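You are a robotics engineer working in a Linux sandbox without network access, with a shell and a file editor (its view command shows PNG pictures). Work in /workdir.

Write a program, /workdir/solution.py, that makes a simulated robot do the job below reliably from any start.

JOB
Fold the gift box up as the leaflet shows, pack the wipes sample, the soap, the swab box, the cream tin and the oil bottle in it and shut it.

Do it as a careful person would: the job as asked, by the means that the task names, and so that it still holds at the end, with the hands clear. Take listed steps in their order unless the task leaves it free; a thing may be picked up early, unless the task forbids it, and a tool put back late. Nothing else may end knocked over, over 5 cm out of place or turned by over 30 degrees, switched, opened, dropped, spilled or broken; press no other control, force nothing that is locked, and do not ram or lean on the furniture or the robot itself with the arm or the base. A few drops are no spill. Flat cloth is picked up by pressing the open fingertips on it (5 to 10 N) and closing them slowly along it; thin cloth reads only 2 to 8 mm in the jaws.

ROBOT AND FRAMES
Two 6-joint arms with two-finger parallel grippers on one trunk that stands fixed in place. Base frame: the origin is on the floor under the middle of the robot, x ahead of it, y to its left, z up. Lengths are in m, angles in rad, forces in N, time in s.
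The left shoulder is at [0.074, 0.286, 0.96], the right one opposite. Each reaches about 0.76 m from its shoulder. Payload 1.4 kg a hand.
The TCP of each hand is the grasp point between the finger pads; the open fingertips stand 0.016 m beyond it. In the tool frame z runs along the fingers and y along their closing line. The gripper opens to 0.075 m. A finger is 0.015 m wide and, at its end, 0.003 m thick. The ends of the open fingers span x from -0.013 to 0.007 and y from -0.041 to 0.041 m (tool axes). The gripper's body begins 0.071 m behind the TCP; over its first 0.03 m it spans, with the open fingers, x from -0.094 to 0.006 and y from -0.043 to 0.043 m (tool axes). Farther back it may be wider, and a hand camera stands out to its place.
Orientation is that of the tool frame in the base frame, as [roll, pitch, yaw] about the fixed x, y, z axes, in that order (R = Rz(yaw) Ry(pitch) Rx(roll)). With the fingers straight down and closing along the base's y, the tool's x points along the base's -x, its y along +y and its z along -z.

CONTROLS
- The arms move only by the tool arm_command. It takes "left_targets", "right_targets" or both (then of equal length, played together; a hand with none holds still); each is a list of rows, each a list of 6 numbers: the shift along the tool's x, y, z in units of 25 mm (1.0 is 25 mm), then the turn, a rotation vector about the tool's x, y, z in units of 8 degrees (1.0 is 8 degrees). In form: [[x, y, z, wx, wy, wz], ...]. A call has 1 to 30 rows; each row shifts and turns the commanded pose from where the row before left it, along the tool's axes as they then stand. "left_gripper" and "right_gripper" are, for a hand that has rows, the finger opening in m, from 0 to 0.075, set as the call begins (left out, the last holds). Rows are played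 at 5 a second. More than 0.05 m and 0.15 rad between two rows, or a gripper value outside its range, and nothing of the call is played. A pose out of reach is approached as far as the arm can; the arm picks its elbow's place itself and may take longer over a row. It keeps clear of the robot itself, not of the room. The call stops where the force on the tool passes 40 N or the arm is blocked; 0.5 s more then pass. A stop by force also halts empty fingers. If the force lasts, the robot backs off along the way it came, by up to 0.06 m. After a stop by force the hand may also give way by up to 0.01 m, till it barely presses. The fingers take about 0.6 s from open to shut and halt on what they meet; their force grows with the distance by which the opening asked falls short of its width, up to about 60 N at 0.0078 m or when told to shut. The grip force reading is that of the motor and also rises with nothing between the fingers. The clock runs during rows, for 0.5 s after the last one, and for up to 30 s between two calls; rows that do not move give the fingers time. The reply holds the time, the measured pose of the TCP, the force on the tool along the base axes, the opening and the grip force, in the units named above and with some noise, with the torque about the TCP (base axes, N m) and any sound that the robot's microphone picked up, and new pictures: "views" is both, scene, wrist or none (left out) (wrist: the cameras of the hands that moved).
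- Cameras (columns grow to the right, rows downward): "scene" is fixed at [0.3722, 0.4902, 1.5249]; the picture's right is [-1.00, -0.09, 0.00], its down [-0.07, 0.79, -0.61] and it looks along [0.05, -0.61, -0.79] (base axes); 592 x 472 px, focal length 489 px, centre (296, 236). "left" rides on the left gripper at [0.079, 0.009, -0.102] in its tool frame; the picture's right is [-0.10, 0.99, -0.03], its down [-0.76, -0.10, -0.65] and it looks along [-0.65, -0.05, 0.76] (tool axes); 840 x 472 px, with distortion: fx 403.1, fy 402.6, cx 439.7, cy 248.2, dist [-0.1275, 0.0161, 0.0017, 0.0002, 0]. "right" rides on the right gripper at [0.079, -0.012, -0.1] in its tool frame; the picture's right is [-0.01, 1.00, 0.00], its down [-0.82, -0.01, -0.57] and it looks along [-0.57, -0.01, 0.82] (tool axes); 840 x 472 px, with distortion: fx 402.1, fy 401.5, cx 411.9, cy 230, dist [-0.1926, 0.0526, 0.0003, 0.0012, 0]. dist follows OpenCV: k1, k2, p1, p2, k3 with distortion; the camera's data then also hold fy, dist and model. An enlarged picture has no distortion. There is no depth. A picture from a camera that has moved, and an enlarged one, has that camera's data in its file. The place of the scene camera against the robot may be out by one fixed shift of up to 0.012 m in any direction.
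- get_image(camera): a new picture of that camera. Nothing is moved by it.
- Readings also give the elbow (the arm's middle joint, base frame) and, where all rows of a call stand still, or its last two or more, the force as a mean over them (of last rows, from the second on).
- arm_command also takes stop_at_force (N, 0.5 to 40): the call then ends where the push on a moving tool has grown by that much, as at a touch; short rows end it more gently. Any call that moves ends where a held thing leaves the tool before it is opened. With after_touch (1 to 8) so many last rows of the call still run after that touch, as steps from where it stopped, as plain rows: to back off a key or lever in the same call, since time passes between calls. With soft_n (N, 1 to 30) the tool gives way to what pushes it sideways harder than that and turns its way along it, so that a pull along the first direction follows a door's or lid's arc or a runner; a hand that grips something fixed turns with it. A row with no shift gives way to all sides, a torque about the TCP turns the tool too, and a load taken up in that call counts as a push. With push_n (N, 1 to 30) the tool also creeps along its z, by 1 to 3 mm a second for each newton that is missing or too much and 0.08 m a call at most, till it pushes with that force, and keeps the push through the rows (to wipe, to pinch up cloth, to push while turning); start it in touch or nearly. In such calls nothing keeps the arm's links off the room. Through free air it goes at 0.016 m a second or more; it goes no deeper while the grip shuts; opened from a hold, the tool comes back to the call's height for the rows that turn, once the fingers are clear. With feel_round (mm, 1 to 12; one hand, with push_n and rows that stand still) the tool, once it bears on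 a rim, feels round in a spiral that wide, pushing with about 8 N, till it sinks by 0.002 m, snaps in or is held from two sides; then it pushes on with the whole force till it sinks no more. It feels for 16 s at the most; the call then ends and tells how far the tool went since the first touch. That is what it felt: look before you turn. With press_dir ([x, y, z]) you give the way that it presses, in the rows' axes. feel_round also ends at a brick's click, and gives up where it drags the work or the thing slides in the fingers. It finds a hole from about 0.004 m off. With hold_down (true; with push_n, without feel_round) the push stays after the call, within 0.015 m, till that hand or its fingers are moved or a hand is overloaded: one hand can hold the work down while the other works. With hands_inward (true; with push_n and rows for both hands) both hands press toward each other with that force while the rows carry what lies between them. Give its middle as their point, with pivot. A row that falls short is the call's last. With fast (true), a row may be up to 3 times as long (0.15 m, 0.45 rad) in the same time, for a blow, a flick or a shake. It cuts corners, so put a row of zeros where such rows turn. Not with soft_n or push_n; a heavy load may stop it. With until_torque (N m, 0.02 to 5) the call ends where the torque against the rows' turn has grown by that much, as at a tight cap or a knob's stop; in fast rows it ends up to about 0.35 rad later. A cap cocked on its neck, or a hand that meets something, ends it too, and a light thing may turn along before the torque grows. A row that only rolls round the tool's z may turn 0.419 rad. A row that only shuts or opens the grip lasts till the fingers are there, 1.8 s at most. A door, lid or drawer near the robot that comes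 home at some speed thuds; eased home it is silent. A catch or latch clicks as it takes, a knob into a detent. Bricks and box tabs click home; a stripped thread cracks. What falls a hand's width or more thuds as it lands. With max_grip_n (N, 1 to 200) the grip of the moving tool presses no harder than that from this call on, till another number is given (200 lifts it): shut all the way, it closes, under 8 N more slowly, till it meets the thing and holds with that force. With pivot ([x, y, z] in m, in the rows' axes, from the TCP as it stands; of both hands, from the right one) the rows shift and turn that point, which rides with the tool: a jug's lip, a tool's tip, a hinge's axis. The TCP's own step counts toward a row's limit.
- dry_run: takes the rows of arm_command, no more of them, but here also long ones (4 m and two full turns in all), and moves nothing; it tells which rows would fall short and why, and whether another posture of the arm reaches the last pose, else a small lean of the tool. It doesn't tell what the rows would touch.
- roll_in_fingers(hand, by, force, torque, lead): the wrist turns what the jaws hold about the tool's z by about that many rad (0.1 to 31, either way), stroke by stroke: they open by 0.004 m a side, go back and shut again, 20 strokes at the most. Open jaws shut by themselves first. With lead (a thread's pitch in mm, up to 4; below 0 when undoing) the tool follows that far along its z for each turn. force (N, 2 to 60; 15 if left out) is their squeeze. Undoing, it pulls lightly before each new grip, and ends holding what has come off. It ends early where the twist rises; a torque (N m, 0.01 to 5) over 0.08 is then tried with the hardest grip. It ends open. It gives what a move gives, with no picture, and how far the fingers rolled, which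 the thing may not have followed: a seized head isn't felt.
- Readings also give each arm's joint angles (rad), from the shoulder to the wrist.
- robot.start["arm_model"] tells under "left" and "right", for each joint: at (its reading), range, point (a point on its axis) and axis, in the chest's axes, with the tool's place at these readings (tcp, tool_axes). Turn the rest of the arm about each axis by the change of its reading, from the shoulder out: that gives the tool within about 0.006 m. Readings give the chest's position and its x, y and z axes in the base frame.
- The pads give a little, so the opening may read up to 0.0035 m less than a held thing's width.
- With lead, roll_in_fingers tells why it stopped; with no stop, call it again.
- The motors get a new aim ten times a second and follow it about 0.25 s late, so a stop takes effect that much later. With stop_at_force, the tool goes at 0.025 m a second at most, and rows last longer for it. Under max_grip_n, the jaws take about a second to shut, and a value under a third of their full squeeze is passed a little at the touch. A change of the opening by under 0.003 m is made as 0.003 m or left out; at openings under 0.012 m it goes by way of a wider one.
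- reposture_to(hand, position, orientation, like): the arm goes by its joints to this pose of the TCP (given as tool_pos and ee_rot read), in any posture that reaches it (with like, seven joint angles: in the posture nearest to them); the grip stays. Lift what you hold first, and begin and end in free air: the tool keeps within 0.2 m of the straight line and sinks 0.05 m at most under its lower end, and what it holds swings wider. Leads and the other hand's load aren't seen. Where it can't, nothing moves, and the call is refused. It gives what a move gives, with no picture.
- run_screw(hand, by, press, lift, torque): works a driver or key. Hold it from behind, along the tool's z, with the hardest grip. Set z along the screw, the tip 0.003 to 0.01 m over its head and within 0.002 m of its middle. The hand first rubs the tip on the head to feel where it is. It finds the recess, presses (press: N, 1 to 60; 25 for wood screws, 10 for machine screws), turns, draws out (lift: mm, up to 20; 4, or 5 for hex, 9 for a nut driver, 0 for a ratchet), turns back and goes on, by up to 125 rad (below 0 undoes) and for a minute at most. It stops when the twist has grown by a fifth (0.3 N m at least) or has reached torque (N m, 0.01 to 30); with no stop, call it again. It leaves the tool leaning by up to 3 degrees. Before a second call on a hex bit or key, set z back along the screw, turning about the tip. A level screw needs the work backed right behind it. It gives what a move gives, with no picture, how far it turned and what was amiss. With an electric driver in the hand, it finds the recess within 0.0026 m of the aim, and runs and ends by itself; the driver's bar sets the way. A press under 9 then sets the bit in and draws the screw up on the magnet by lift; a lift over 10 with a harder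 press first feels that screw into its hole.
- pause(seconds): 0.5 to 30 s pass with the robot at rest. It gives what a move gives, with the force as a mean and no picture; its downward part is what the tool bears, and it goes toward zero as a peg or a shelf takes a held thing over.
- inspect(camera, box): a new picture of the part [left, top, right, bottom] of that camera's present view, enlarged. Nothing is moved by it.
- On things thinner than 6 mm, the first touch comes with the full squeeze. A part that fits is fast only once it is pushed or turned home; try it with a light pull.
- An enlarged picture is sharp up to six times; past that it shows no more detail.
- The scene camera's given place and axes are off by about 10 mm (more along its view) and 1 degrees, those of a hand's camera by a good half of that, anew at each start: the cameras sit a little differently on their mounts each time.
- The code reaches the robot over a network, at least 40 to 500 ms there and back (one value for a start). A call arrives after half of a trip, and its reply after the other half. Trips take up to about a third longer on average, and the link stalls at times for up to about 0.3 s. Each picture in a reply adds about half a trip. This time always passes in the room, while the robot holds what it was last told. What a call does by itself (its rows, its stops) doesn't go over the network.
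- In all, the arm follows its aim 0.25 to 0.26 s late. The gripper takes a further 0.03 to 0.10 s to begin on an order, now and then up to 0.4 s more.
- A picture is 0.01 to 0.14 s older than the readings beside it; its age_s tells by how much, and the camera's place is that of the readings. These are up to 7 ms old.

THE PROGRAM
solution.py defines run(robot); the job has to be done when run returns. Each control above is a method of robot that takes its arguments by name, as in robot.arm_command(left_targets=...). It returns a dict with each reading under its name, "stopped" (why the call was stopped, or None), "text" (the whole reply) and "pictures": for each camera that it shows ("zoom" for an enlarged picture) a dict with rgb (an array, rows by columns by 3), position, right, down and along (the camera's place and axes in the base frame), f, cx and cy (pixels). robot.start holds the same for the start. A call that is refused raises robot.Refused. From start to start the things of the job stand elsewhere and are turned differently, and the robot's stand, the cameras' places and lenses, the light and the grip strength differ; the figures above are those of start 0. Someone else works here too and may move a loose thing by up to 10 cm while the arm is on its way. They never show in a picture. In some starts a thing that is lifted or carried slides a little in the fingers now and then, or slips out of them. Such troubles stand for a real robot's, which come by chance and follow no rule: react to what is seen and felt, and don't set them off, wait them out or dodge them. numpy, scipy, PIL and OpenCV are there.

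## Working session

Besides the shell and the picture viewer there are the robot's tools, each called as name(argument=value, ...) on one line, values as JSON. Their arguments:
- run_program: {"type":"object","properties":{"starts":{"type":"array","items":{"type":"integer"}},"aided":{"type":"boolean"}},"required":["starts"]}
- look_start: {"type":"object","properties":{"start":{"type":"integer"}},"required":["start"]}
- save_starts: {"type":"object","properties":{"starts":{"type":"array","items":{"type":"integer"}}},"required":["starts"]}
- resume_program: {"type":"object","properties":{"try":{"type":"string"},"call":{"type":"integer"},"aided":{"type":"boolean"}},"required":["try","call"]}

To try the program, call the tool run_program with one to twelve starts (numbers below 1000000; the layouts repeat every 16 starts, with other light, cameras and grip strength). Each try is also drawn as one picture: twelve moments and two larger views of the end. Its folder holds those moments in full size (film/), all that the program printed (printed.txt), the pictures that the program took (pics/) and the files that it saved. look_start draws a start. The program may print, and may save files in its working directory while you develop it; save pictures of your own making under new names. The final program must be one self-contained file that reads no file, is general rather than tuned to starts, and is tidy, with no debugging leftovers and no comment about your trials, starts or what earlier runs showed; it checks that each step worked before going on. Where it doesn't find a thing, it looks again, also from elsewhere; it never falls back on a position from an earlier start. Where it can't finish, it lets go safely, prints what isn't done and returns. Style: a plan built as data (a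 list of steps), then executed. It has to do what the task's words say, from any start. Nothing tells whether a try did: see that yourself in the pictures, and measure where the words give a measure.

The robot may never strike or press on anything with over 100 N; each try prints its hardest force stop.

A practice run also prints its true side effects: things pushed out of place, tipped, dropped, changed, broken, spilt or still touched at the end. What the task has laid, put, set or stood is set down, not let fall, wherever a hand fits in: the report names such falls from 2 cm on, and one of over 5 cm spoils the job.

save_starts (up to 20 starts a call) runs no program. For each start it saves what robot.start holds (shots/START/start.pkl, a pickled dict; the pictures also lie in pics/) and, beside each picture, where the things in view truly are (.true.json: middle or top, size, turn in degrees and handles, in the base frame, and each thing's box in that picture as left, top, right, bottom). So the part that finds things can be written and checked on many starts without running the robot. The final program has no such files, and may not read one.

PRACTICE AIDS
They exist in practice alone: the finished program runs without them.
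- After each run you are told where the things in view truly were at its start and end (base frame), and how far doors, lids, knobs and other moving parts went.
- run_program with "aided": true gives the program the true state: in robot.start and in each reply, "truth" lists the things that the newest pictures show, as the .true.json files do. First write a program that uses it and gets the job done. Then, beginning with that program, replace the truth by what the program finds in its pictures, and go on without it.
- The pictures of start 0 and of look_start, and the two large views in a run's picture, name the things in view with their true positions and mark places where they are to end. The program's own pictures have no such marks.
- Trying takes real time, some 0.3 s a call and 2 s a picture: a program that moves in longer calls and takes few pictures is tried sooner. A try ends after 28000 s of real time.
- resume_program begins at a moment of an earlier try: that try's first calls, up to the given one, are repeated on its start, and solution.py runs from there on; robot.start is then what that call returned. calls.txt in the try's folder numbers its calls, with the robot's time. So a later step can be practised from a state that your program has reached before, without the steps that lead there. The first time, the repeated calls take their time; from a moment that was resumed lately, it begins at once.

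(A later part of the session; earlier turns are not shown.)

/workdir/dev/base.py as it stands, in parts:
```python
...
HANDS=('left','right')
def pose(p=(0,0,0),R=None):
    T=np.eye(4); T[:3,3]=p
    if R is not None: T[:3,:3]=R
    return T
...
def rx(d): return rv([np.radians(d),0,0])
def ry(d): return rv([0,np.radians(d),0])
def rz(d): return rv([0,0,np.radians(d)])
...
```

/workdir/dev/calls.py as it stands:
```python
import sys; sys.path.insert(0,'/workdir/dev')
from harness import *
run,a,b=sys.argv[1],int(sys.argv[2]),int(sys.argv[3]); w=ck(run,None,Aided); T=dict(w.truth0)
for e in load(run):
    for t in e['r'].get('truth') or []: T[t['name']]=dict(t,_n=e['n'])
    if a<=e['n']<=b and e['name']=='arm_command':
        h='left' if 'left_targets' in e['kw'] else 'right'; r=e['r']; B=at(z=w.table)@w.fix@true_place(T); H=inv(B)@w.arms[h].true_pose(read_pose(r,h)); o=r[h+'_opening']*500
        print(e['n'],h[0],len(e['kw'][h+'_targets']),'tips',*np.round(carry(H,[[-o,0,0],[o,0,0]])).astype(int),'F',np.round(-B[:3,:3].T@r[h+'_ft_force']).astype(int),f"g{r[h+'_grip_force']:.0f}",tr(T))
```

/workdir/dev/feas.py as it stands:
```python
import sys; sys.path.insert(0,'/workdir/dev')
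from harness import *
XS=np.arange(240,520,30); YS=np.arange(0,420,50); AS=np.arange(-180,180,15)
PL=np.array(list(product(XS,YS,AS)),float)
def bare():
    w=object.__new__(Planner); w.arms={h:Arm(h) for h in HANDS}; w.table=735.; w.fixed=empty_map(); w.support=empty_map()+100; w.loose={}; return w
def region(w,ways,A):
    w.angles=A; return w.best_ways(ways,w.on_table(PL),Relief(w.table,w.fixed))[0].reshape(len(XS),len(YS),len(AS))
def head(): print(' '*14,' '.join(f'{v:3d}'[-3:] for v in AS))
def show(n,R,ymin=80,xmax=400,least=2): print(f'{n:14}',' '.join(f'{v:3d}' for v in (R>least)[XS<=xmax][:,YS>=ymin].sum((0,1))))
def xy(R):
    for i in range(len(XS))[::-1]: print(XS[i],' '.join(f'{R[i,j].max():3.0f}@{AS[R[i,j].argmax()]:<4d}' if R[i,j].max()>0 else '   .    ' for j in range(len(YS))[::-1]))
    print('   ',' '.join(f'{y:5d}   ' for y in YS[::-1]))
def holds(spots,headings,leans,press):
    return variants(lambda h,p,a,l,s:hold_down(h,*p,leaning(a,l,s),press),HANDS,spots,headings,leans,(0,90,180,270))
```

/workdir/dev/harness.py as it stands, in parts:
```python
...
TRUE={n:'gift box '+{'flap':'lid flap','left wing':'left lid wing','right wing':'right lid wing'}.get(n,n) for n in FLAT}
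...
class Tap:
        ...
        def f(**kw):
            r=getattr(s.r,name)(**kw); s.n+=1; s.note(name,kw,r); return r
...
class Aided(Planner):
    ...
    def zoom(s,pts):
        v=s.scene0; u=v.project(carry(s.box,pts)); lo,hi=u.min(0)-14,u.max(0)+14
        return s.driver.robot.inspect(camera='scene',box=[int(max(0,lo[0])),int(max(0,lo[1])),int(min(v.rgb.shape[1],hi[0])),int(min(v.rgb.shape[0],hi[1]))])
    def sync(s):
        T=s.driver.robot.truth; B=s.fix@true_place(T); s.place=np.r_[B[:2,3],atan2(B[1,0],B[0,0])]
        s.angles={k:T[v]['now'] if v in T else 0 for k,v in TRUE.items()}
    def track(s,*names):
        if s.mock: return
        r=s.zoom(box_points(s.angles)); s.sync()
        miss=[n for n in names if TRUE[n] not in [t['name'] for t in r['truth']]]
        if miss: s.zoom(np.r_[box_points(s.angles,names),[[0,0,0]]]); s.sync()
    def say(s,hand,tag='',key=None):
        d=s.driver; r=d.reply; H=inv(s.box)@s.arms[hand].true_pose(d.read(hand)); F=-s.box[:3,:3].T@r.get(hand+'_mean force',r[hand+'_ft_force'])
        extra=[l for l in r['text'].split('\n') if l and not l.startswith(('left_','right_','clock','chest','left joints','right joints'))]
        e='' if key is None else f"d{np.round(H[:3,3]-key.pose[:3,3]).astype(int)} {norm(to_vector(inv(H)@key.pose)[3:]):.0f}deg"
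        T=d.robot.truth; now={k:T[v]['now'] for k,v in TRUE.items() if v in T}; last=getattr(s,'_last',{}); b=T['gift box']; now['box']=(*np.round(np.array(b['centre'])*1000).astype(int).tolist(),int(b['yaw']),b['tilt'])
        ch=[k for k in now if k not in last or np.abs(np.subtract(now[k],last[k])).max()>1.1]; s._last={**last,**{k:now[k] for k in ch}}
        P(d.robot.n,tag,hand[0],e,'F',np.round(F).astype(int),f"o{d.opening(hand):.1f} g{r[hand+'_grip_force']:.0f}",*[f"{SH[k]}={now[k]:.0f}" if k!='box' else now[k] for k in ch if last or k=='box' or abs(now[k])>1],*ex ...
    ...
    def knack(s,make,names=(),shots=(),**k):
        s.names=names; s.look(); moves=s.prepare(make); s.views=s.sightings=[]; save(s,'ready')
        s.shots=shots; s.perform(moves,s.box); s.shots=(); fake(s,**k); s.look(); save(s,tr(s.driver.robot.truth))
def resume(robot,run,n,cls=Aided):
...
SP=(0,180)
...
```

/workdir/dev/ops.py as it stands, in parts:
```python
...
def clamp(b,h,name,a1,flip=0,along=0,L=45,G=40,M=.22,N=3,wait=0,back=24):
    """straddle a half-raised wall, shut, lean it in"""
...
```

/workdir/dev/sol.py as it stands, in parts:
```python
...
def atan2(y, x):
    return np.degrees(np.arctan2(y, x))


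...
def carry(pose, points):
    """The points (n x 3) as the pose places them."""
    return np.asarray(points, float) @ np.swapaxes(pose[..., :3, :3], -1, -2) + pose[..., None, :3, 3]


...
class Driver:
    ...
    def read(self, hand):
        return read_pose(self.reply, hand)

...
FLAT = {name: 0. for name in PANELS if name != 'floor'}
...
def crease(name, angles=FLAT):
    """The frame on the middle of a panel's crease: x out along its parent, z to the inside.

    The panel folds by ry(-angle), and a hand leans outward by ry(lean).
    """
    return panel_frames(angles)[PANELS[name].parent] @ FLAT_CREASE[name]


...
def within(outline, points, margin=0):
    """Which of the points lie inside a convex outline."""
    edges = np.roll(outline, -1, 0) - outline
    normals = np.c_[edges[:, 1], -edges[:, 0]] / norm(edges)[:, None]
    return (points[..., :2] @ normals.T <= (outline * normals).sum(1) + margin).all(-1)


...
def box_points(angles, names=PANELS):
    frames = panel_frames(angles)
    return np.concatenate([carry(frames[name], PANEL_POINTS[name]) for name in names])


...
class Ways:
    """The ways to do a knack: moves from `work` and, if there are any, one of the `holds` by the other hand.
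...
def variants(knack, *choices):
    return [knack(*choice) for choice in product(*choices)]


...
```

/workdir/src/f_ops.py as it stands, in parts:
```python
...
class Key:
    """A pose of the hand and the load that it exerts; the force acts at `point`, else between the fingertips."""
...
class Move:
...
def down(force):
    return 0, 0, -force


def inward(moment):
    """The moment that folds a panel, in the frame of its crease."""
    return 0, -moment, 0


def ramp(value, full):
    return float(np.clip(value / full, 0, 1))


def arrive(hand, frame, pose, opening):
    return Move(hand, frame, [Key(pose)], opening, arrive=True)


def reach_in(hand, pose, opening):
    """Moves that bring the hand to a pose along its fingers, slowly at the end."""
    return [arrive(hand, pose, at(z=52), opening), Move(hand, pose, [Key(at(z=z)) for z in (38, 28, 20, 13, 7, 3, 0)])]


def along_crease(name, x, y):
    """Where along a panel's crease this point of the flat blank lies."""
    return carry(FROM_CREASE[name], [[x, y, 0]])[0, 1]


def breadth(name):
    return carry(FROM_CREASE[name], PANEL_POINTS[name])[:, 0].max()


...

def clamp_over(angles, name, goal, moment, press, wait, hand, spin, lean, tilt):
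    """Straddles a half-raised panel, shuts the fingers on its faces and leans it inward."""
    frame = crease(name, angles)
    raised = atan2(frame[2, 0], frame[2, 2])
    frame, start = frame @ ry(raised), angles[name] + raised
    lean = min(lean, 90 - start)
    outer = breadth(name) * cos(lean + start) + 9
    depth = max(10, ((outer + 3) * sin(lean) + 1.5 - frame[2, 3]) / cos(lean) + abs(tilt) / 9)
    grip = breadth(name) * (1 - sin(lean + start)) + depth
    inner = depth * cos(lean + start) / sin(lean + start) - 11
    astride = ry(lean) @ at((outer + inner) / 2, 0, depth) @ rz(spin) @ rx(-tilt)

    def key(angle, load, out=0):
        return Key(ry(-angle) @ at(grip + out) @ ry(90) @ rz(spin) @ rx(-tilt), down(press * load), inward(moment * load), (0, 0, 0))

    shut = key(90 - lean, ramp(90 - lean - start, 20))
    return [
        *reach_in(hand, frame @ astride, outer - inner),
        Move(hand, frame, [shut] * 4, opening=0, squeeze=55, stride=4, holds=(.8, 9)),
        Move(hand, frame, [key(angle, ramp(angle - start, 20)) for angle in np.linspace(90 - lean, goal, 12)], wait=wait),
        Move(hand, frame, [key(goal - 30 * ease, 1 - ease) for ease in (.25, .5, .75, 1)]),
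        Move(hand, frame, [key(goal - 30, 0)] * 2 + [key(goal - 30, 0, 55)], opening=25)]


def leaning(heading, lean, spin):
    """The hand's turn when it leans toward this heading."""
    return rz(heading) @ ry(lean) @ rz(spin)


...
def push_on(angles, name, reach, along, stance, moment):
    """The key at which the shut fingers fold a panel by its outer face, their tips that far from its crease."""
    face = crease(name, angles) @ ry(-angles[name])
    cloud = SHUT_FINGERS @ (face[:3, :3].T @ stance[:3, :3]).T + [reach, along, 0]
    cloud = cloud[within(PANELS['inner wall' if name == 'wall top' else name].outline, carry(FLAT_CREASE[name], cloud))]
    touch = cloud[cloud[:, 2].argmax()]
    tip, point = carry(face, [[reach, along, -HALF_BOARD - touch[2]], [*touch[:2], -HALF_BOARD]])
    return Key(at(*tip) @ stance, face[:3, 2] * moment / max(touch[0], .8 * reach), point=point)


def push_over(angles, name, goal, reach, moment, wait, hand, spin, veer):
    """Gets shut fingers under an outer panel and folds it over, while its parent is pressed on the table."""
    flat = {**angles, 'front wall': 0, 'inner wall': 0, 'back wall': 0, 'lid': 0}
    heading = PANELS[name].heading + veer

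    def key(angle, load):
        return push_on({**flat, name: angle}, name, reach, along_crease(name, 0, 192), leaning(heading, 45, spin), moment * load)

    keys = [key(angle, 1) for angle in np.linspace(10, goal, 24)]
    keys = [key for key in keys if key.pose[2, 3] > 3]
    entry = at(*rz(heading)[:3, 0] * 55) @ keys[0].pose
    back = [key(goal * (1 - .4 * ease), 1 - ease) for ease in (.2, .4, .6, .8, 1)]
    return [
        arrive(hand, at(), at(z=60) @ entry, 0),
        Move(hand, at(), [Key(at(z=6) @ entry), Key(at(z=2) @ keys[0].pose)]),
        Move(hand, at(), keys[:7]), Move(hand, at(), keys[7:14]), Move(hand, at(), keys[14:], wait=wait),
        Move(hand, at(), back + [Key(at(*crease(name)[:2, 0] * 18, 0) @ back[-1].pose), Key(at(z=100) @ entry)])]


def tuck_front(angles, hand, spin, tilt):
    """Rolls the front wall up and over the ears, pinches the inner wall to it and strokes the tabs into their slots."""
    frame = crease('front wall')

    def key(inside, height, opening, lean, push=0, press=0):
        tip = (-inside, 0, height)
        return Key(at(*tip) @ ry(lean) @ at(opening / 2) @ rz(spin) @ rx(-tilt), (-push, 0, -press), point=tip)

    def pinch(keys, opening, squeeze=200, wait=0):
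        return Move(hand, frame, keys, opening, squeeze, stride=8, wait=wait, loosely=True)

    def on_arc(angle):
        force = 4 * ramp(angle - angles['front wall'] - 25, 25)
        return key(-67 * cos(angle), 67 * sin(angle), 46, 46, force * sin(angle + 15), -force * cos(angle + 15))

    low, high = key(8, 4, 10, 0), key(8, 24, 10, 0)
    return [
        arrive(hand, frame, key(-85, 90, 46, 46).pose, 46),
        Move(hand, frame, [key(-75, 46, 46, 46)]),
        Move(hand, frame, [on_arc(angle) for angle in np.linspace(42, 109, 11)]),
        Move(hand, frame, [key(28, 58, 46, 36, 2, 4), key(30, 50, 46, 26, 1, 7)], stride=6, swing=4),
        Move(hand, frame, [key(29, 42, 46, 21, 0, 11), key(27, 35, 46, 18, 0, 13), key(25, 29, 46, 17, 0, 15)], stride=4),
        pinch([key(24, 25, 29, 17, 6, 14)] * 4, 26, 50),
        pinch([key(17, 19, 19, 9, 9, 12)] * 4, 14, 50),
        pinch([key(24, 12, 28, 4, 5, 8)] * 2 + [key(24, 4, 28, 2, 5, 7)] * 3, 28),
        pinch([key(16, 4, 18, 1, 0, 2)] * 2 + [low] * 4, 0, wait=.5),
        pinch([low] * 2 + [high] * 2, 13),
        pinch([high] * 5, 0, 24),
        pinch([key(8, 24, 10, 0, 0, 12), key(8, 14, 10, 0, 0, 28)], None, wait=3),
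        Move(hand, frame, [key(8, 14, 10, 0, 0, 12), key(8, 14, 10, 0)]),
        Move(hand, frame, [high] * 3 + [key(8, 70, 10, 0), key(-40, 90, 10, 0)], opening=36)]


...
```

```bash
cd /workdir
python - <<'P'
s=open('src/f_ops.py').read()
s=s.replace('''def breadth(name):
    return carry(FROM_CREASE[name], PANEL_POINTS[name])[:, 0].max()
''','''def breadth(name, angles=FLAT):
    """How far a panel reaches from its crease, with all that is in line with it."""
    names = [name]
    for other in FLAT:
        if PANELS[other].parent in names and angles[other] < 25:
            names.append(other)
    return max(carry(FROM_CREASE[name], PANEL_POINTS[other])[:, 0].max() for other in names)


def resistance(bend):
    """The share of its greatest moment with which a crease resists."""
    return np.interp(bend, [0, 15, 45, 90], [0, 1, .85, .6])
''')
a=s.index("def clamp_over("); b=s.index("def leaning(")
s=s[:a]+'''def clamp_over(angles, name, hand, spin, lean, tilt, goal, moment, press, wait, depth=10, squeeze=55):
    """Straddles a half-raised panel, shuts the fingers on its faces and leans it inward."""
    frame = crease(name, angles)
    raised = atan2(frame[2, 0], frame[2, 2])
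    frame, start = frame @ ry(raised), angles[name] + raised
    lean = min(lean, 90 - start)
    outer = breadth(name) * cos(lean + start) + 9
    depth = max(depth, ((outer + 3) * sin(lean) + 1.5 - frame[2, 3]) / cos(lean) + abs(tilt) / 9)
    grip = breadth(name) * (1 - sin(lean + start)) + depth
    inner = depth * cos(lean + start) / sin(lean + start) - 11
    astride = ry(lean) @ at((outer + inner) / 2, 0, depth) @ rz(spin) @ rx(-tilt)

    def key(angle, share=1, out=0):
        load = share * resistance(angle - start)
        return Key(ry(-angle) @ at(grip + out) @ ry(90) @ rz(spin) @ rx(-tilt), down(press * load), inward(moment * load), (0, 0, 0))

    return [
        *reach_in(hand, frame @ astride, outer - inner, breadth(name) + 15),
        Move(hand, frame, [key(90 - lean)] * 4, opening=0, squeeze=squeeze, stride=4, holds=(.8, 9)),
        Move(hand, frame, [key(angle) for angle in np.linspace(90 - lean, goal, 12)], wait=wait, loosely=True),
        Move(hand, frame, [key(goal - 30 * ease, 1 - ease) for ease in (.25, .5, .75, 1)], loosely=True),
        Move(hand, frame, [key(goal - 30, 0)] * 2 + [key(goal - 30, 0, 60)], opening=25)]


'''+s[b:]
s=s.replace('''def reach_in(hand, pose, opening):''','''def reach_in(hand, pose, opening, start=52):''').replace("arrive(hand, pose, at(z=52), opening)","arrive(hand, pose, at(z=start), opening)")
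s=s.replace("""cloud[within(PANELS['inner wall' if name == 'wall top' else name].outline, carry(FLAT_CREASE[name], cloud))]""","cloud[(cloud[:, 0] > 0) & (cloud[:, 0] < breadth(name, angles))]")
a=s.index("def push_over("); b=s.index("def tuck_front(")
s=s[:a]+'''def push_over(angles, name, hand, spin, veer, goal, reach, moment, wait):
    """Gets shut fingers under a panel and folds it over, while its parent is pressed on the table."""
    flat = {**angles, 'back wall': 0, 'lid': 0}
    heading = PANELS[name].heading + veer

    def key(angle, share):
        return push_on({**flat, name: angle}, name, reach, along_crease(name, 0, 192), leaning(heading, 45, spin),
                       moment * share * resistance(angle - angles[name]))

    keys = [key(angle, 1) for angle in np.linspace(min(max(angles[name] - 8, 3), 60), goal, 24)]
    keys = [key for key in keys if key.pose[2, 3] > 3]
    entry = at(*rz(heading)[:3, 0] * 55) @ keys[0].pose
    back = [key(goal * (1 - .5 * ease), max(0, 1 - 1.3 * ease)) for ease in (.2, .4, .6, .8, 1)]
    return [
        arrive(hand, at(), at(z=60) @ entry, 0),
        Move(hand, at(), [Key(at(z=6) @ entry), Key(at(z=2) @ keys[0].pose)]),
        Move(hand, at(), keys[:7]), Move(hand, at(), keys[7:14]), Move(hand, at(), keys[14:], wait=wait),
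        Move(hand, at(), back + [Key(at(*crease(name)[:2, 0] * out, rise) @ back[-1].pose) for out, rise in ((15, 0), (50, 40))])]


'''+s[b:]
a=s.index("    def on_arc(angle):"); b=s.index("    low, high = key(8, 4")
s=s[:a]+"    raising = [key(22 - out, 64, 46, 46, 3 * ramp(35 - out, 35), 2 * ramp(35 - out, 35)) for out in (55, 45, 35, 25, 15, 7, 0)]\n"+s[b:]
s=s.replace("""        arrive(hand, frame, key(-85, 90, 46, 46).pose, 46),
        Move(hand, frame, [key(-75, 46, 46, 46)]),
        Move(hand, frame, [on_arc(angle) for angle in np.linspace(42, 109, 11)]),""","""        arrive(hand, frame, key(-70, 90, 46, 46).pose, 46),
        Move(hand, frame, [key(-55, 58, 46, 46)]),
        Move(hand, frame, raising),""")
open('src/f_ops.py','w').write(s)
P
dev/build; cat > solution.py <<'P'
import sys; sys.path.insert(0,'/workdir/dev')
from feas import *
def run(robot):
    w=resume(robot,'046_start11',213)
    F=('front wall','wall top','inner wall')
    H=holds([(0,24)],(50,90,130),[38],16)
    w.knack(lambda A:Ways(variants(partial(push_over,A,'front wall',goal=86,reach=58,moment=250,wait=8),HANDS,(0,90,180,270),(-30,0,30)),H,moved='front wall'),names=F,shots=(6,),fw=49)
    w.knack(lambda A:Ways(variants(partial(clamp_over,A,'wall top',goal=132,moment=370,press=13,wait=5,depth=-3,squeeze=36),HANDS,SP,[30],(-15,0,15)),moved='front wall'),names=F,shots=(2,3),wt=50,fw=42)
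    w.knack(lambda A:Ways(variants(partial(tuck_front,A),HANDS,SP,(-15,0,15)),H,moved='front wall'),names=F,shots=(4,))
P
python dev/mock.py 11
```

```text
ok 35 calls 123 s
ck 213 ready t 583.2
ck 224 box [384 180 733] -9 fw=20 ls=79 lfe=63 lbe=93 rs=81 rfe=75 rbe=93 t 38.400000000000006
ck 224 ready t 38.400000000000006
ck 232 box [384 180 733] -9 fw=20 ls=79 lfe=63 lbe=93 rs=81 rfe=75 rbe=93 t 65.80000000000001
ck 232 ready t 65.80000000000001
ck 252 box [384 180 733] -9 fw=20 ls=79 lfe=63 lbe=93 rs=81 rfe=75 rbe=93 t 123.3
```

resume_program(try="046_start11", call=213, aided=true)

```text
start 11: the program ran to its end; ended at 719 s after 55 calls; force stops 0; side effects: none; picture: runs/056_start11/film.png
truly, at the start (base frame, m): gift box middle [0.465, 0.118, 0.733], turned 4.0 degrees; wipes sample middle [0.37, -0.156, 0.742], turned -147.0 degrees; gift box inside top [0.465, 0.12, 0.734], turned 4.0 degrees; soap middle [0.539, -0.197, 0.741], turned 61.0 degrees; swab box middle [0.269, -0.135, 0.74], turned -178.0 degrees; cream tin middle [0.5, -0.087, 0.74], turned 157.0 degrees; oil bottle middle [0.271, 0.061, 0.74], turned -46.0 degrees; gift box left side middle [0.322, 0.107, 0.733], turned to -0.0 degrees (shut 90.0, open 0.0); gift box left front ear middle [0.329, 0.018, 0.733], turned to -0.0 degrees (shut 90.0, open 0.0); gift box left back ear middle [0.315, 0.193, 0.733], turned to 0.0 degrees (shut 90.0, open 0.0); gift box front wall middle [0.472, 0.031, 0.733], turned to -0.1 degrees (shut 90.0, open 0.0); gift box back wall middle [0.459, 0.204, 0.733], turned to -0.0 degrees (shut 90.0, open 0.0); gift box wall top middle [0.474, 0.006, 0.733], turned to 0.0 degrees (shut 90.0, open 0.0); gift box left lid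 wing middle [0.319, 0.278, 0.733], turned to 0.0 degrees (shut 90.0, open 0.0); gift box inner wall middle [0.476, -0.02, 0.733], turned to 0.0 degrees (shut 90.0, open 0.0); gift box lid middle [0.452, 0.286, 0.733], turned to 0.1 degrees (shut 90.0, open 0.0)
truly, at the end (base frame, m): gift box middle [0.367, 0.175, 0.733], turned -10.0 degrees; wipes sample middle [0.37, -0.156, 0.742], turned -147.0 degrees; gift box inside top [0.368, 0.177, 0.734], turned -10.0 degrees; soap middle [0.539, -0.197, 0.741], turned 61.0 degrees; swab box middle [0.269, -0.135, 0.74], turned -178.0 degrees; cream tin middle [0.5, -0.087, 0.74], turned 157.0 degrees; oil bottle middle [0.444, -0.236, 0.74], turned 0.0 degrees; gift box inner wall middle [0.353, 0.094, 0.795], turned to 1.5 degrees (shut 90.0, open 0.0); gift box wall top middle [0.352, 0.086, 0.772], turned to 56.8 degrees (shut 90.0, open 0.0); gift box back wall middle [0.382, 0.261, 0.733], turned to 0.0 degrees (shut 90.0, open 0.0); gift box front wall middle [0.354, 0.098, 0.751], turned to 51.8 degrees (shut 90.0, open 0.0); gift box left back ear middle [0.279, 0.251, 0.759], turned to 92.9 degrees (shut 90.0, open 0.0); gift box right back ear middle [0.476, 0.217, 0.759], turned to 93.2 degrees (shut 90.0, open 0.0); gift box lid middle [0.396, 0.341, 0.733], turned to -0.0 degrees (shut 90.0, open 0.0); gift box left front ear middle [0.26, 0.127, 0.76], turned to 79.6 degrees (shut 90.0, open 0.0); gift box right front ear middle [0.452, 0.098, 0.76], turned to 87.2 degrees (shut 90.0, open 0.0)
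truly, parts that move: gift box left side turns from 90 (shut) to 0 (open) degrees: -0 at the start, -0 to 80 on the way, 80 at the end; gift box left front ear turns from 90 (shut) to 0 (open) degrees: -0 at the start, -0 to 123.4 on the way, 79.6 at the end; gift box left back ear turns from 90 (shut) to 0 (open) degrees: 0 at the start, 0 to 93.1 on the way, 92.9 at the end; gift box front wall turns from 90 (shut) to 0 (open) degrees: -0.1 at the start, -0.1 to 91.6 on the way, 51.8 at the end; gift box back wall turns from 90 (shut) to 0 (open) degrees: -0 at the start, -0.2 to -0 on the way, 0 at the end; gift box wall top turns from 90 (shut) to 0 (open) degrees: 0 at the start, 0 to 97 on the way, 56.8 at the end; gift box left lid wing turns from 90 (shut) to 0 (open) degrees: 0 at the start, 0 to 0.5 on the way, 0.5 at the end; gift box inner wall turns from 90 (shut) to 0 (open) degrees: 0 at the start, 0 to 8.7 on the way, 1.5 at the end
```

```bash
cd /workdir && dev/o 1
```

```text
== 056_start11
ck 214 ready t 583.2
217 1 r d[-1 0 1] 0deg F [1 1 -1] o0.0 g43 fw=20 ls=79 lfe=63 lbe=93 rs=81 rfe=75 rbe=93 (386, 190, 733, -10, 0)
219 3 l d[-1 4 -1] 1deg F [-2 0 -18] o0.0 g38
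220 4 r d[1 5 4] 1deg F [0 2 1] o0.0 g42 fw=39 wt=4 iw=3 lfe=67
221 5 r d[1 2 2] 1deg F [0 2 1] o0.0 g43 fw=55 wt=5 lfe=74 rs=78 rfe=79
223 6 r d[1 0 4] 0deg F [0 3 0] o0.0 g42 fw=73 lfe=82 rfe=85
225 7 r d[1 2 -2] 0deg F [-1 -1 1] o0.0 g43 fw=40 wt=1 iw=1 ls=69
226 8 l d[-2 -2 -2] 1deg F [0 1 1] o0.0 g38
ck 227 box [386 190 733] -10 fw=40 ls=69 lfe=82 lbe=93 rs=77 rfe=85 rbe=93 t 621.4
ck 228 ready t 621.4
231 1 l d[-2 -3 2] 1deg F [0 0 0] o36.0 g0 fw=37 lfe=64 (386, 188, 733, -10, 0)
232 2 l d[-4 -5 -9] 1deg F [0 1 -10] o3.6 g34 fw=30 wt=30 (384, 187, 733, -9, 0)
235 3 l d[-3 0 -4] 1deg F [0 0 -5] o2.6 g33 wt=95 iw=5 ls=71 lfe=74 (385, 190, 733, -9, 0)
237 4 l d[-3 1 -1] 1deg F [2 -1 -1] o2.4 g33 fw=33 wt=67 iw=3 lfe=64 (386, 193, 733, -10, 0)
238 5 l d[-4 -1 -3] 0deg F [0 0 0] o25.3 g0 wt=55 iw=1
ck 239 box [386 193 733] -10 fw=33 wt=55 ls=71 lfe=64 lbe=93 rs=77 rfe=85 rbe=93 t 649.3
slide left [390.4 193.9 -9.1] -> [370.4 173.9] -9 1s
242 1 l d[0 2 3] 0deg F [-1 1 1] o30.4 g0
243 2 l d[-2 1 0] 0deg F [0 0 -1] o2.4 g24 rs=88
244 3 l d[0 1 0] 0deg F [0 0 0] o2.4 g24 (368, 175, 733, -10, 0)
245 4 l d[-3 0 -4] 0deg F [1 -1 0] o30.4 g0 rs=81
ck 246 ready t 662.9
249 1 r d[-2 -1 1] 0deg F [0 1 -1] o46.1 g0
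251 3 l d[0 4 -1] 1deg F [0 0 -16] o0.0 g44
252 4 r d[-1 -2 -2] 1deg F [-1 2 -1] o45.9 g0 fw=82 wt=67 lfe=105 rfe=94
254 5 r d[0 1 1] 0deg F [0 2 -6] o46.1 g1 fw=92 wt=74 iw=5 lfe=123 rs=85 rfe=108
255 6 r d[-1 3 10] 2deg F [0 5 -22] o46.2 g1 wt=88 iw=7 lfe=121 rs=90
256 7 r d[-1 5 15] 2deg F [1 10 -21] o32.3 g33
257 8 r d[-2 10 22] 3deg F [2 13 -20] o30.1 g41 iw=9 lfe=119
258 9 r d[-1 7 38] 2deg F [2 10 -18] o29.8 g9 wt=87
260 10 r d[2 7 43] 2deg F [1 3 -13] o0.0 g42 wt=86 iw=1 lfe=99 rs=88 rfe=105
261 11 r d[2 2 23] 1deg F [0 3 -8] o12.8 g0 iw=3 lfe=98 rfe=104
262 12 r d[3 6 24] 2deg F [1 2 -7] o0.0 g43 fw=87 wt=82 lfe=90 rs=87 rfe=99
264 13 r d[0 2 19] 1deg F [1 2 -36] o0.0 g44 fw=91 wt=97 lfe=92 rs=92 rfe=101
265 14 r d[3 8 32] 2deg F [3 4 -9] o0.0 g44 wt=88 lfe=90 rs=89 rfe=97
266 15 r d[0 1 -2] 1deg F [0 -2 0] o36.0 g0 fw=52 wt=57 iw=2 ls=80 lfe=80 rs=81
267 16 l d[-2 -2 -2] 1deg F [-1 0 1] o0.0 g43 rfe=87
ck 268 box [367 175 733] -10 fw=52 wt=57 ls=80 lfe=80 lbe=93 rs=81 rfe=87 rbe=93 t 719.0
```

```bash
cd /workdir && python dev/calls.py 056 217 225 | cut -c1-120; python - <<'P'
import cv2,glob,numpy as np
fs=sorted(glob.glob('/workdir/runs/056*/pics/*zoom*.png')); print(len(fs),[f[-12:-9] for f in fs[-12:]])
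ims=[cv2.imread(f) for f in fs[-11:]]
sel=[ims[i] for i in (1,4,5,9)]
sel=[cv2.resize(i,(592,472)) for i in sel]
cv2.imwrite('/tmp/z.png',np.vstack([np.hstack(sel[:2]),np.hstack(sel[2:])]))
P
```

```text
217 r 6 tips [  -1 -137    7] [  -1 -137    7] F [ 1  1 -1] g43 box [386 190 733] -10 fw=20 ls=79 lfe=63 lbe=93 rs=81 rf
218 l 12 tips [-3 61 64] [-3 61 64] F [-1  0  0] g38 box [386 190 733] -10 fw=20 ls=79 lfe=63 lbe=93 rs=81 rfe=75 rbe=93
219 l 10 tips [-1 18  2] [-1 18  2] F [ -2   0 -18] g38 box [386 190 733] -10 fw=20 ls=79 lfe=63 lbe=93 rs=81 rfe=75 rbe
220 r 7 tips [   1 -118   39] [   1 -118   39] F [0 2 1] g42 box [386 190 733] -10 fw=39 wt=4 iw=3 ls=79 lfe=67 lbe=93 r
221 r 7 tips [  1 -99  56] [  1 -99  56] F [0 2 1] g43 box [386 190 733] -10 fw=55 wt=5 iw=4 ls=79 lfe=74 lbe=93 rs=78 r
222 r 6 tips [  1 -81  63] [  1 -81  63] F [ 2  5 -1] g43 box [386 190 733] -10 fw=73 wt=5 iw=4 ls=79 lfe=82 lbe=93 rs=7
225 r 9 tips [   2 -171   72] [   2 -171   72] F [-1 -1  1] g43 box [386 190 733] -10 fw=40 ls=69 lfe=82 lbe=93 rs=77 rf
12 ['266', '267', '278', '281', '282', '287', '290', '294', '295', '301', '308', '324']
```

View /tmp/z.png

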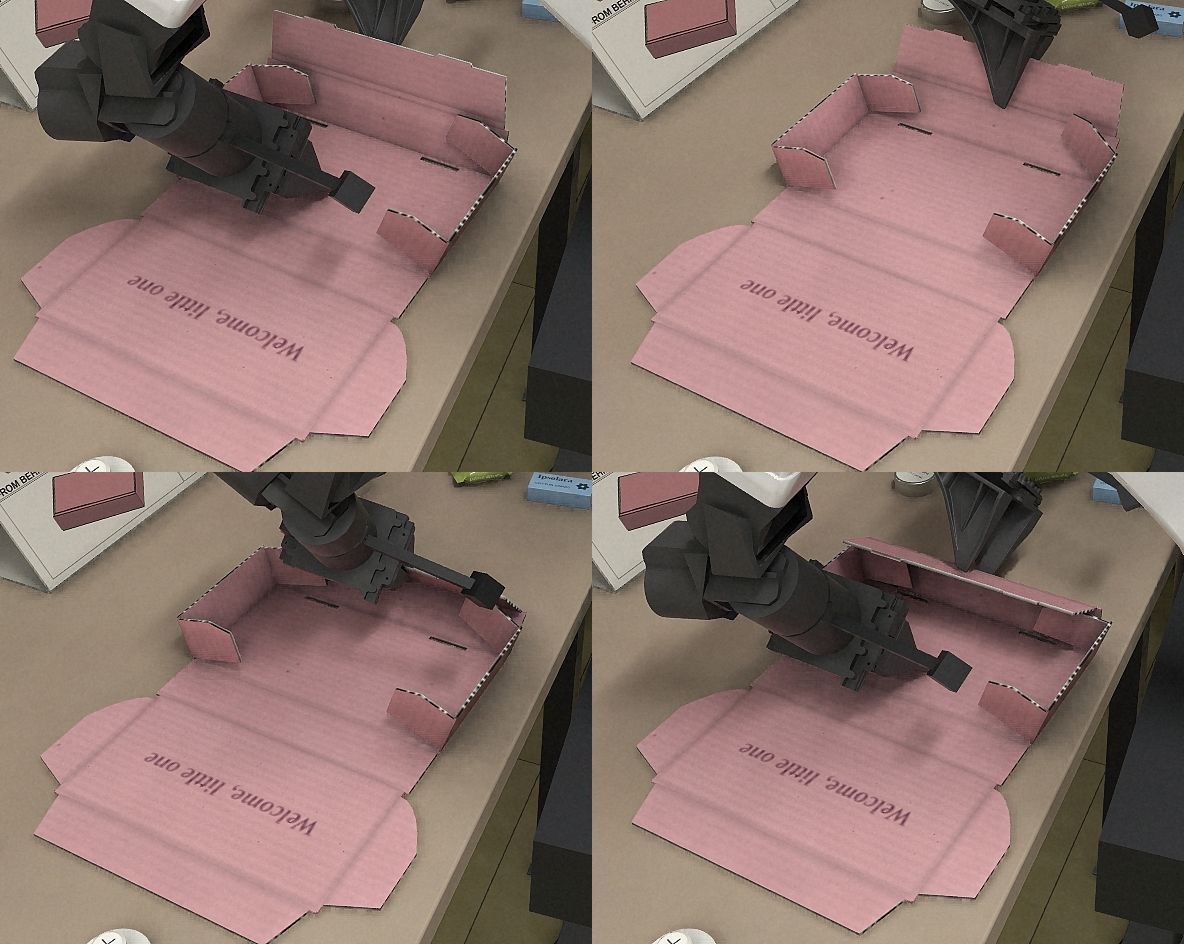

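```bash
cd /workdir
python - <<'P'
s=open('src/f_ops.py').read()
s=s.replace("""        Move(hand, frame, raising),
""","""        Move(hand, frame, raising + [key(28, 58, 46, 36, 2, 4), key(30, 49, 46, 30, 1, 12)], stride=8),
        Move(hand, frame, [key(26, 58, 46, 36, 0, 2), key(8, 68, 46, 44), raising[-1]], stride=12),
""")
s=s.replace("""    def pinch(keys, opening, squeeze=200, wait=0):
        return Move(hand, frame, keys, opening, squeeze, stride=8, wait=wait, loosely=True)""","""    pinch = partial(Move, hand, frame, stride=8, loosely=True)""")
s=s.replace("pinch([key(17, 19, 19, 9, 9, 12)] * 4, 14, 50),","pinch([key(17, 19, 19, 9, 9, 12)] * 4, 14, 50, holds=(7, 27)),")
s=s.replace("[low] * 4, 0, wait=.5)","[low] * 4, 0, wait=.5, holds=(6, 12))")
open('src/f_ops.py','w').write(s)
P
dev/build; cat > solution.py <<'P'
import sys; sys.path.insert(0,'/workdir/dev')
from feas import *
def run(robot):
    w=resume(robot,'056_start11',246)
    F=('front wall','wall top','inner wall'); B=('back wall','lid','flap','left wing','right wing')
    H=holds([(0,24)],(50,90,130),[38],16)
    w.knack(lambda A:Ways(variants(partial(tuck_front,A),HANDS,SP,(-15,0,15)),H,moved='front wall'),names=F,fw=90,wt=80,iw=100,ls=89,rs=89,lfe=90,rfe=90)
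    w.knack(lambda A:Ways(variants(partial(tip_box,A,top=45),('left back ear','right back ear'),HANDS,SP),rests=('lid',)),names=B,shots=(3,),bw=21)
    w.knack(lambda A:Ways(variants(partial(clamp_over,A,'flap',goal=128,moment=340,press=3.5,wait=5),HANDS,SP,[35],(-15,0,15)),moved='back wall'),names=B,shots=(2,3),flap=62)
P
python - <<'P'
s=open('/workdir/dev/harness.py').read()
s=s.replace("        if s.mock: return\n        r=s.zoom","        if s.mock: return\n        r=s.zoom")
open('/workdir/dev/harness.py','w').write(s)
P
python dev/mock.py 11
```

```text
ok 32 calls 110 s
ck 246 ready t 662.9
ck 267 box [367 175 733] -10 fw=33 wt=55 ls=71 lfe=64 lbe=93 rs=81 rfe=85 rbe=93 t 63.9
ck 267 ready t 63.9
ck 275 box [367 175 733] -10 fw=33 wt=55 ls=71 lfe=64 lbe=93 rs=81 rfe=85 rbe=93 t 88.70000000000002
ck 275 ready t 88.70000000000002
ck 282 box [367 175 733] -10 fw=33 wt=55 ls=71 lfe=64 lbe=93 rs=81 rfe=85 rbe=93 t 110.30000000000003
```

```bash
cd /workdir && python - <<'P'
s=open('/workdir/dev/harness.py').read()
a=s.index("        r=s.zoom(box_points(s.angles)); s.sync()"); b=s.index("    def say(")
s=s[:a]+'''        T=s.driver.robot.truth; n0=s.driver.robot.n; s.zoom(box_points(s.angles)); s.sync()
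        for k in range(2):
            miss=[n for n in FLAT if T.get(TRUE[n],{}).get('_n',-1)<=n0]
            if miss: s.zoom(box_points(s.angles,miss[-1:] if k else miss[:1])); s.sync()
'''+s[b:]
open('/workdir/dev/harness.py','w').write(s)
P
```

```text
(no output)
```

resume_program(try="056_start11", call=246, aided=true)

```text
start 11: the program crashed; ended at 708 s after 18 calls; force stops 0; side effects: gift is still touched; gift front is still touched; gift inner is still touched; picture: runs/057_start11/film.png
truly, at the start (base frame, m): gift box middle [0.465, 0.118, 0.733], turned 4.0 degrees; wipes sample middle [0.37, -0.156, 0.742], turned -147.0 degrees; gift box inside top [0.465, 0.12, 0.734], turned 4.0 degrees; soap middle [0.539, -0.197, 0.741], turned 61.0 degrees; swab box middle [0.269, -0.135, 0.74], turned -178.0 degrees; cream tin middle [0.5, -0.087, 0.74], turned 157.0 degrees; oil bottle middle [0.271, 0.061, 0.74], turned -46.0 degrees; gift box left side middle [0.322, 0.107, 0.733], turned to -0.0 degrees (shut 90.0, open 0.0); gift box left front ear middle [0.329, 0.018, 0.733], turned to -0.0 degrees (shut 90.0, open 0.0); gift box left back ear middle [0.315, 0.193, 0.733], turned to 0.0 degrees (shut 90.0, open 0.0); gift box front wall middle [0.472, 0.031, 0.733], turned to -0.1 degrees (shut 90.0, open 0.0); gift box back wall middle [0.459, 0.204, 0.733], turned to -0.0 degrees (shut 90.0, open 0.0); gift box wall top middle [0.474, 0.006, 0.733], turned to 0.0 degrees (shut 90.0, open 0.0); gift box left lid wing middle [0.319, 0.278, 0.733], turned to 0.0 degrees (shut 90.0, open 0.0); gift box inner wall middle [0.476, -0.02, 0.733], turned to 0.0 degrees (shut 90.0, open 0.0); gift box lid middle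 [0.452, 0.286, 0.733], turned to 0.1 degrees (shut 90.0, open 0.0)
truly, at the end (base frame, m): gift box middle [0.367, 0.198, 0.736], turned -11.0 degrees; wipes sample middle [0.37, -0.156, 0.742], turned -147.0 degrees; gift box inside top [0.367, 0.2, 0.738], turned -11.0 degrees; soap middle [0.539, -0.197, 0.741], turned 61.0 degrees; swab box middle [0.269, -0.135, 0.74], turned -178.0 degrees; cream tin middle [0.5, -0.087, 0.74], turned 157.0 degrees; oil bottle middle [0.444, -0.236, 0.74], turned 0.0 degrees; gift box front wall middle [0.355, 0.136, 0.763], turned to 88.8 degrees (shut 90.0, open 0.0); gift box inner wall middle [0.357, 0.146, 0.765], turned to 93.8 degrees (shut 90.0, open 0.0); gift box wall top middle [0.356, 0.14, 0.786], turned to 75.9 degrees (shut 90.0, open 0.0); gift box back wall middle [0.382, 0.283, 0.733], turned to 3.2 degrees (shut 90.0, open 0.0); gift box left front ear middle [0.264, 0.156, 0.762], turned to 89.5 degrees (shut 90.0, open 0.0); gift box right front ear middle [0.447, 0.122, 0.762], turned to 89.5 degrees (shut 90.0, open 0.0); gift box right back ear middle [0.472, 0.24, 0.755], turned to 93.4 degrees (shut 90.0, open 0.0); gift box left back ear middle [0.283, 0.275, 0.756], turned to 92.9 degrees (shut 90.0, open 0.0); gift box right side middle [0.486, 0.177, 0.759], turned to 90.3 degrees (shut 90.0, open 0.0)
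truly, parts that move: gift box left side turns from 90 (shut) to 0 (open) degrees: -0 at the start, -0 to 90.1 on the way, 90.1 at the end; gift box left front ear turns from 90 (shut) to 0 (open) degrees: -0 at the start, -0 to 113.8 on the way, 89.5 at the end; gift box left back ear turns from 90 (shut) to 0 (open) degrees: 0 at the start, 0 to 93.1 on the way, 92.9 at the end; gift box front wall turns from 90 (shut) to 0 (open) degrees: -0.1 at the start, -0.1 to 88.8 on the way, 88.8 at the end; gift box back wall turns from 90 (shut) to 0 (open) degrees: -0 at the start, -0.2 to 3.2 on the way, 3.2 at the end; gift box wall top turns from 90 (shut) to 0 (open) degrees: 0 at the start, 0 to 97.6 on the way, 75.9 at the end; gift box left lid wing turns from 90 (shut) to 0 (open) degrees: 0 at the start, 0 to 0.5 on the way, 0.5 at the end; gift box inner wall turns from 90 (shut) to 0 (open) degrees: 0 at the start, 0 to 93.8 on the way, 93.8 at the end
Traceback (most recent call last):
  File "solution.py", line 7, in run
    w.knack(lambda A:Ways(variants(partial(tuck_front,A),HANDS,SP,(-15,0,15)),H,moved='front wall'),names=F,fw=90,wt=80,iw=100,ls=89,rs=89,lfe=90,rfe=90)
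    ~~~~~~~^^^^^^^^^^^^^^^^^^^^^^^^^^^^^^^^^^^^^^^^^^^^^^^^^^^^^^^^^^^^^^^^^^^^^^^^^^^^^^^^^^^^^^^^^^^^^^^^^^^^^^^^^^^^^^^^^^^^^^^^^^^^^^^^^^^^^^^^^^^^^^
  File "/workdir/dev/harness.py", line 89, in knack
    s.shots=shots; s.perform(moves,s.box); s.shots=(); fake(s,**k); s.look(); save(s,tr(s.driver.robot.truth))
                   ~~~~~~~~~^^^^^^^^^^^^^
  File "/workdir/dev/harness.py", line 82, in perform
    s.i=-1; super().perform(moves,frame)
            ~~~~~~~~~~~~~~~^^^^^^^^^^^^^
  File "/workdir/dev/sol.py", line 1180, in perform
    self.do(move, frame)
    ~~~~~~~^^^^^^^^^^^^^
  File "/workdir/dev/harness.py", line 77, in do
    try: super().do(m,frame)
         ~~~~~~~~~~^^^^^^^^^
  File "/workdir/dev/sol.py", line 1169, in do
    raise Mishap('the fingers do not hold what they should')
sol.Mishap: the fingers do not hold what they should
```

```bash
cd /workdir && dev/o 1
```

```text
== 057_start11
ck 249 ready t 662.9
252 1 r d[-2 -1 1] 1deg F [1 1 -1] o46.1 g0 fw=33 wt=55 iw=1 ls=71 lfe=64 lbe=93 rs=81 rfe=85 rbe=93 (367, 175, 733, -10, 0)
254 3 l d[-1 4 -1] 1deg F [-2 -1 -16] o0.0 g44
255 4 r d[-1 -4 -9] 1deg F [0 3 -11] o46.4 g2 fw=88 wt=91 iw=7 lfe=114 rs=91 rfe=104
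256 5 r d[-1 0 0] 1deg F [0 4 -2] o46.1 g0 fw=80 wt=69 iw=3 lfe=90 rs=81 rfe=91
257 6 r d[0 0 -6] 1deg F [0 -1 -5] o46.2 g1 fw=85 wt=92 iw=7 lfe=94 rs=90 rfe=100
258 7 r d[-1 3 6] 1deg F [1 3 -19] o46.2 g2 wt=94 iw=15 lfe=89 rs=92 rfe=98
260 8 r d[-4 0 -15] 0deg F [-2 0 -6] o24.5 g3 fw=89 wt=98 iw=60 ls=90 rs=90 rfe=90
261 9 r d[-8 28 -11] 6deg F [1 4 -5] o22.6 g40 wt=95 iw=64 rbe=95 (367, 200, 733, -10, 0)
262 10 r d[-7 27 -2] 6deg F [1 2 -4] o27.9 g2 wt=97 iw=58 rbe=94
264 11 r d[-5 25 3] 5deg F [0 -1 -1] o16.3 g38 wt=76 iw=94 bw=3 (367, 198, 736, -11, 3)
```

```bash
cd /workdir && python - <<'P'
s=open('src/f_ops.py').read()
s=s.replace("key(24, 25, 29, 17, 6, 14)","key(24, 25, 29, 17, 0, 13)").replace("key(17, 19, 19, 9, 9, 12)","key(17, 19, 19, 9, 0, 9)")
s=s.replace("key(24, 12, 28, 4, 5, 8)] * 2 + [key(24, 4, 28, 2, 5, 7)]","key(26, 12, 28, 4, 0, 7)] * 2 + [key(26, 4, 28, 2, 0, 6)]")
s=s.replace("0, wait=.5, holds=(6, 12))","0, wait=1.5, holds=(6, 12))")
open('src/f_ops.py','w').write(s)
P
dev/build
```

```text
(no output)
```

resume_program(try="056_start11", call=246, aided=true)

```text
start 11: the program crashed; ended at 739 s after 35 calls; force stops 0; side effects: none; picture: runs/058_start11/film.png
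truly, at the start (base frame, m): gift box middle [0.465, 0.118, 0.733], turned 4.0 degrees; wipes sample middle [0.37, -0.156, 0.742], turned -147.0 degrees; gift box inside top [0.465, 0.12, 0.734], turned 4.0 degrees; soap middle [0.539, -0.197, 0.741], turned 61.0 degrees; swab box middle [0.269, -0.135, 0.74], turned -178.0 degrees; cream tin middle [0.5, -0.087, 0.74], turned 157.0 degrees; oil bottle middle [0.271, 0.061, 0.74], turned -46.0 degrees; gift box left side middle [0.322, 0.107, 0.733], turned to -0.0 degrees (shut 90.0, open 0.0); gift box left front ear middle [0.329, 0.018, 0.733], turned to -0.0 degrees (shut 90.0, open 0.0); gift box left back ear middle [0.315, 0.193, 0.733], turned to 0.0 degrees (shut 90.0, open 0.0); gift box front wall middle [0.472, 0.031, 0.733], turned to -0.1 degrees (shut 90.0, open 0.0); gift box back wall middle [0.459, 0.204, 0.733], turned to -0.0 degrees (shut 90.0, open 0.0); gift box wall top middle [0.474, 0.006, 0.733], turned to 0.0 degrees (shut 90.0, open 0.0); gift box left lid wing middle [0.319, 0.278, 0.733], turned to 0.0 degrees (shut 90.0, open 0.0); gift box inner wall middle [0.476, -0.02, 0.733], turned to 0.0 degrees (shut 90.0, open 0.0); gift box lid middle [0.452, 0.286, 0.733], turned to 0.1 degrees (shut 90.0, open 0.0)
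truly, at the end (base frame, m): gift box middle [0.366, 0.166, 0.733], turned -10.0 degrees; wipes sample middle [0.37, -0.156, 0.742], turned -147.0 degrees; gift box inside top [0.366, 0.168, 0.734], turned -10.0 degrees; soap middle [0.539, -0.197, 0.741], turned 61.0 degrees; swab box middle [0.269, -0.135, 0.74], turned -178.0 degrees; cream tin middle [0.5, -0.087, 0.74], turned 157.0 degrees; oil bottle middle [0.444, -0.236, 0.74], turned 0.0 degrees; gift box right back ear middle [0.472, 0.208, 0.756], turned to 92.7 degrees (shut 90.0, open 0.0); gift box right side middle [0.486, 0.145, 0.756], turned to 88.5 degrees (shut 90.0, open 0.0); gift box back wall middle [0.381, 0.251, 0.733], turned to -0.0 degrees (shut 90.0, open 0.0); gift box right lid wing middle [0.528, 0.311, 0.733], turned to 0.1 degrees (shut 90.0, open 0.0); gift box wall top middle [0.355, 0.106, 0.779], turned to 75.3 degrees (shut 90.0, open 0.0); gift box inner wall middle [0.356, 0.11, 0.758], turned to 103.5 degrees (shut 90.0, open 0.0); gift box front wall middle [0.355, 0.103, 0.756], turned to 89.6 degrees (shut 90.0, open 0.0); gift box lid middle [0.395, 0.332, 0.733], turned to 0.1 degrees (shut 90.0, open 0.0); gift box left back ear middle [0.281, 0.242, 0.756], turned to 92.5 degrees (shut 90.0, open 0.0)
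truly, parts that move: gift box left side turns from 90 (shut) to 0 (open) degrees: -0 at the start, -0 to 90.1 on the way, 88.5 at the end; gift box left front ear turns from 90 (shut) to 0 (open) degrees: -0 at the start, -0 to 115.5 on the way, 89.6 at the end; gift box left back ear turns from 90 (shut) to 0 (open) degrees: 0 at the start, 0 to 92.9 on the way, 92.5 at the end; gift box front wall turns from 90 (shut) to 0 (open) degrees: -0.1 at the start, -0.1 to 90.5 on the way, 89.6 at the end; gift box back wall turns from 90 (shut) to 0 (open) degrees: -0 at the start, -0 to 3.3 on the way, -0 at the end; gift box wall top turns from 90 (shut) to 0 (open) degrees: 0 at the start, 0 to 97.3 on the way, 75.3 at the end; gift box left lid wing turns from 90 (shut) to 0 (open) degrees: 0 at the start, 0 to 0.5 on the way, 0.5 at the end; gift box inner wall turns from 90 (shut) to 0 (open) degrees: 0 at the start, 0 to 109.9 on the way, 103.5 at the end
Traceback (most recent call last):
  File "solution.py", line 8, in run
    w.knack(lambda A:Ways(variants(partial(tip_box,A,top=45),('left back ear','right back ear'),HANDS,SP),rests=('lid',)),names=B,shots=(3,),bw=21)
    ~~~~~~~^^^^^^^^^^^^^^^^^^^^^^^^^^^^^^^^^^^^^^^^^^^^^^^^^^^^^^^^^^^^^^^^^^^^^^^^^^^^^^^^^^^^^^^^^^^^^^^^^^^^^^^^^^^^^^^^^^^^^^^^^^^^^^^^^^^^^^^^
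  File "/workdir/dev/harness.py", line 89, in knack
    s.shots=shots; s.perform(moves,s.box); s.shots=(); fake(s,**k); s.look(); save(s,tr(s.driver.robot.truth))
                   ~~~~~~~~~^^^^^^^^^^^^^
  File "/workdir/dev/harness.py", line 82, in perform
    s.i=-1; super().perform(moves,frame)
            ~~~~~~~~~~~~~~~^^^^^^^^^^^^^
  File "/workdir/dev/sol.py", line 1180, in perform
    self.do(move, frame)
    ~~~~~~~^^^^^^^^^^^^^
  File "/workdir/dev/harness.py", line 77, in do
    try: super().do(m,frame)
         ~~~~~~~~~~^^^^^^^^^
  File "/workdir/dev/sol.py", line 1169, in do
    raise Mishap('the fingers do not hold what they should')
sol.Mishap: the fingers do not hold what they should
```

```bash
cd /workdir && dev/o 1 | tail -n +7
```

```text
257 6 r d[0 0 -5] 1deg F [0 0 -5] o46.2 g1 fw=86 wt=90 iw=7 lfe=97 rs=89 rfe=102
258 7 r d[-1 2 6] 1deg F [1 3 -19] o46.2 g2 wt=94 iw=13 lfe=89 rs=92 rfe=99
260 8 r d[-2 -7 -19] 1deg F [-1 -6 -9] o25.0 g1 fw=89 wt=97 iw=61 ls=90 rs=90 rfe=90 (366, 172, 733, -10, 0)
261 9 r d[-3 -2 -8] 1deg F [1 3 -7] o23.6 g43 wt=96 iw=64 bw=3 (366, 172, 737, -10, 3)
262 10 r d[-4 -14 -3] 3deg F [1 3 -9] o28.7 g6 iw=58 bw=0 (363, 161, 733, -10, 0)
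264 11 r d[-2 -4 -1] 1deg F [0 0 0] o8.3 g47 fw=90 wt=71 iw=109 rs=88 (366, 171, 733, -10, 0)
265 12 r d[-5 -10 -12] 3deg F [-1 0 0] o13.4 g0 wt=70 (364, 165, 733, -10, 0)
266 13 r d[-3 -9 -6] 2deg F [0 -1 0] o8.7 g39 bw=1 (365, 165, 736, -10, 2)
268 14 r d[-7 -18 -13] 4deg F [0 0 -29] o8.7 g39 wt=74 iw=107 bw=-0 (364, 164, 733, -10, 0)
269 15 r d[-3 -8 0] 2deg F [2 4 -1] o8.7 g38 (366, 166, 734, -10, 1)
270 16 r d[-4 -6 -4] 3deg F [0 -1 0] o35.5 g0 wt=75 iw=104
271 17 l d[7 -9 37] 8deg F [1 0 1] o0.0 g44
ck 274 box [366 166 733] -10 fw=90 wt=75 iw=104 ls=90 lfe=90 lbe=92 rs=88 rfe=90 rbe=93 t 727.4
ck 277 ready t 727.4
280 1 l d[11 -8 45] 9deg F [0 0 0] o26.0 g0 ls=88
281 2 l d[10 -8 45] 8deg F [0 0 0] o0.0 g44
```

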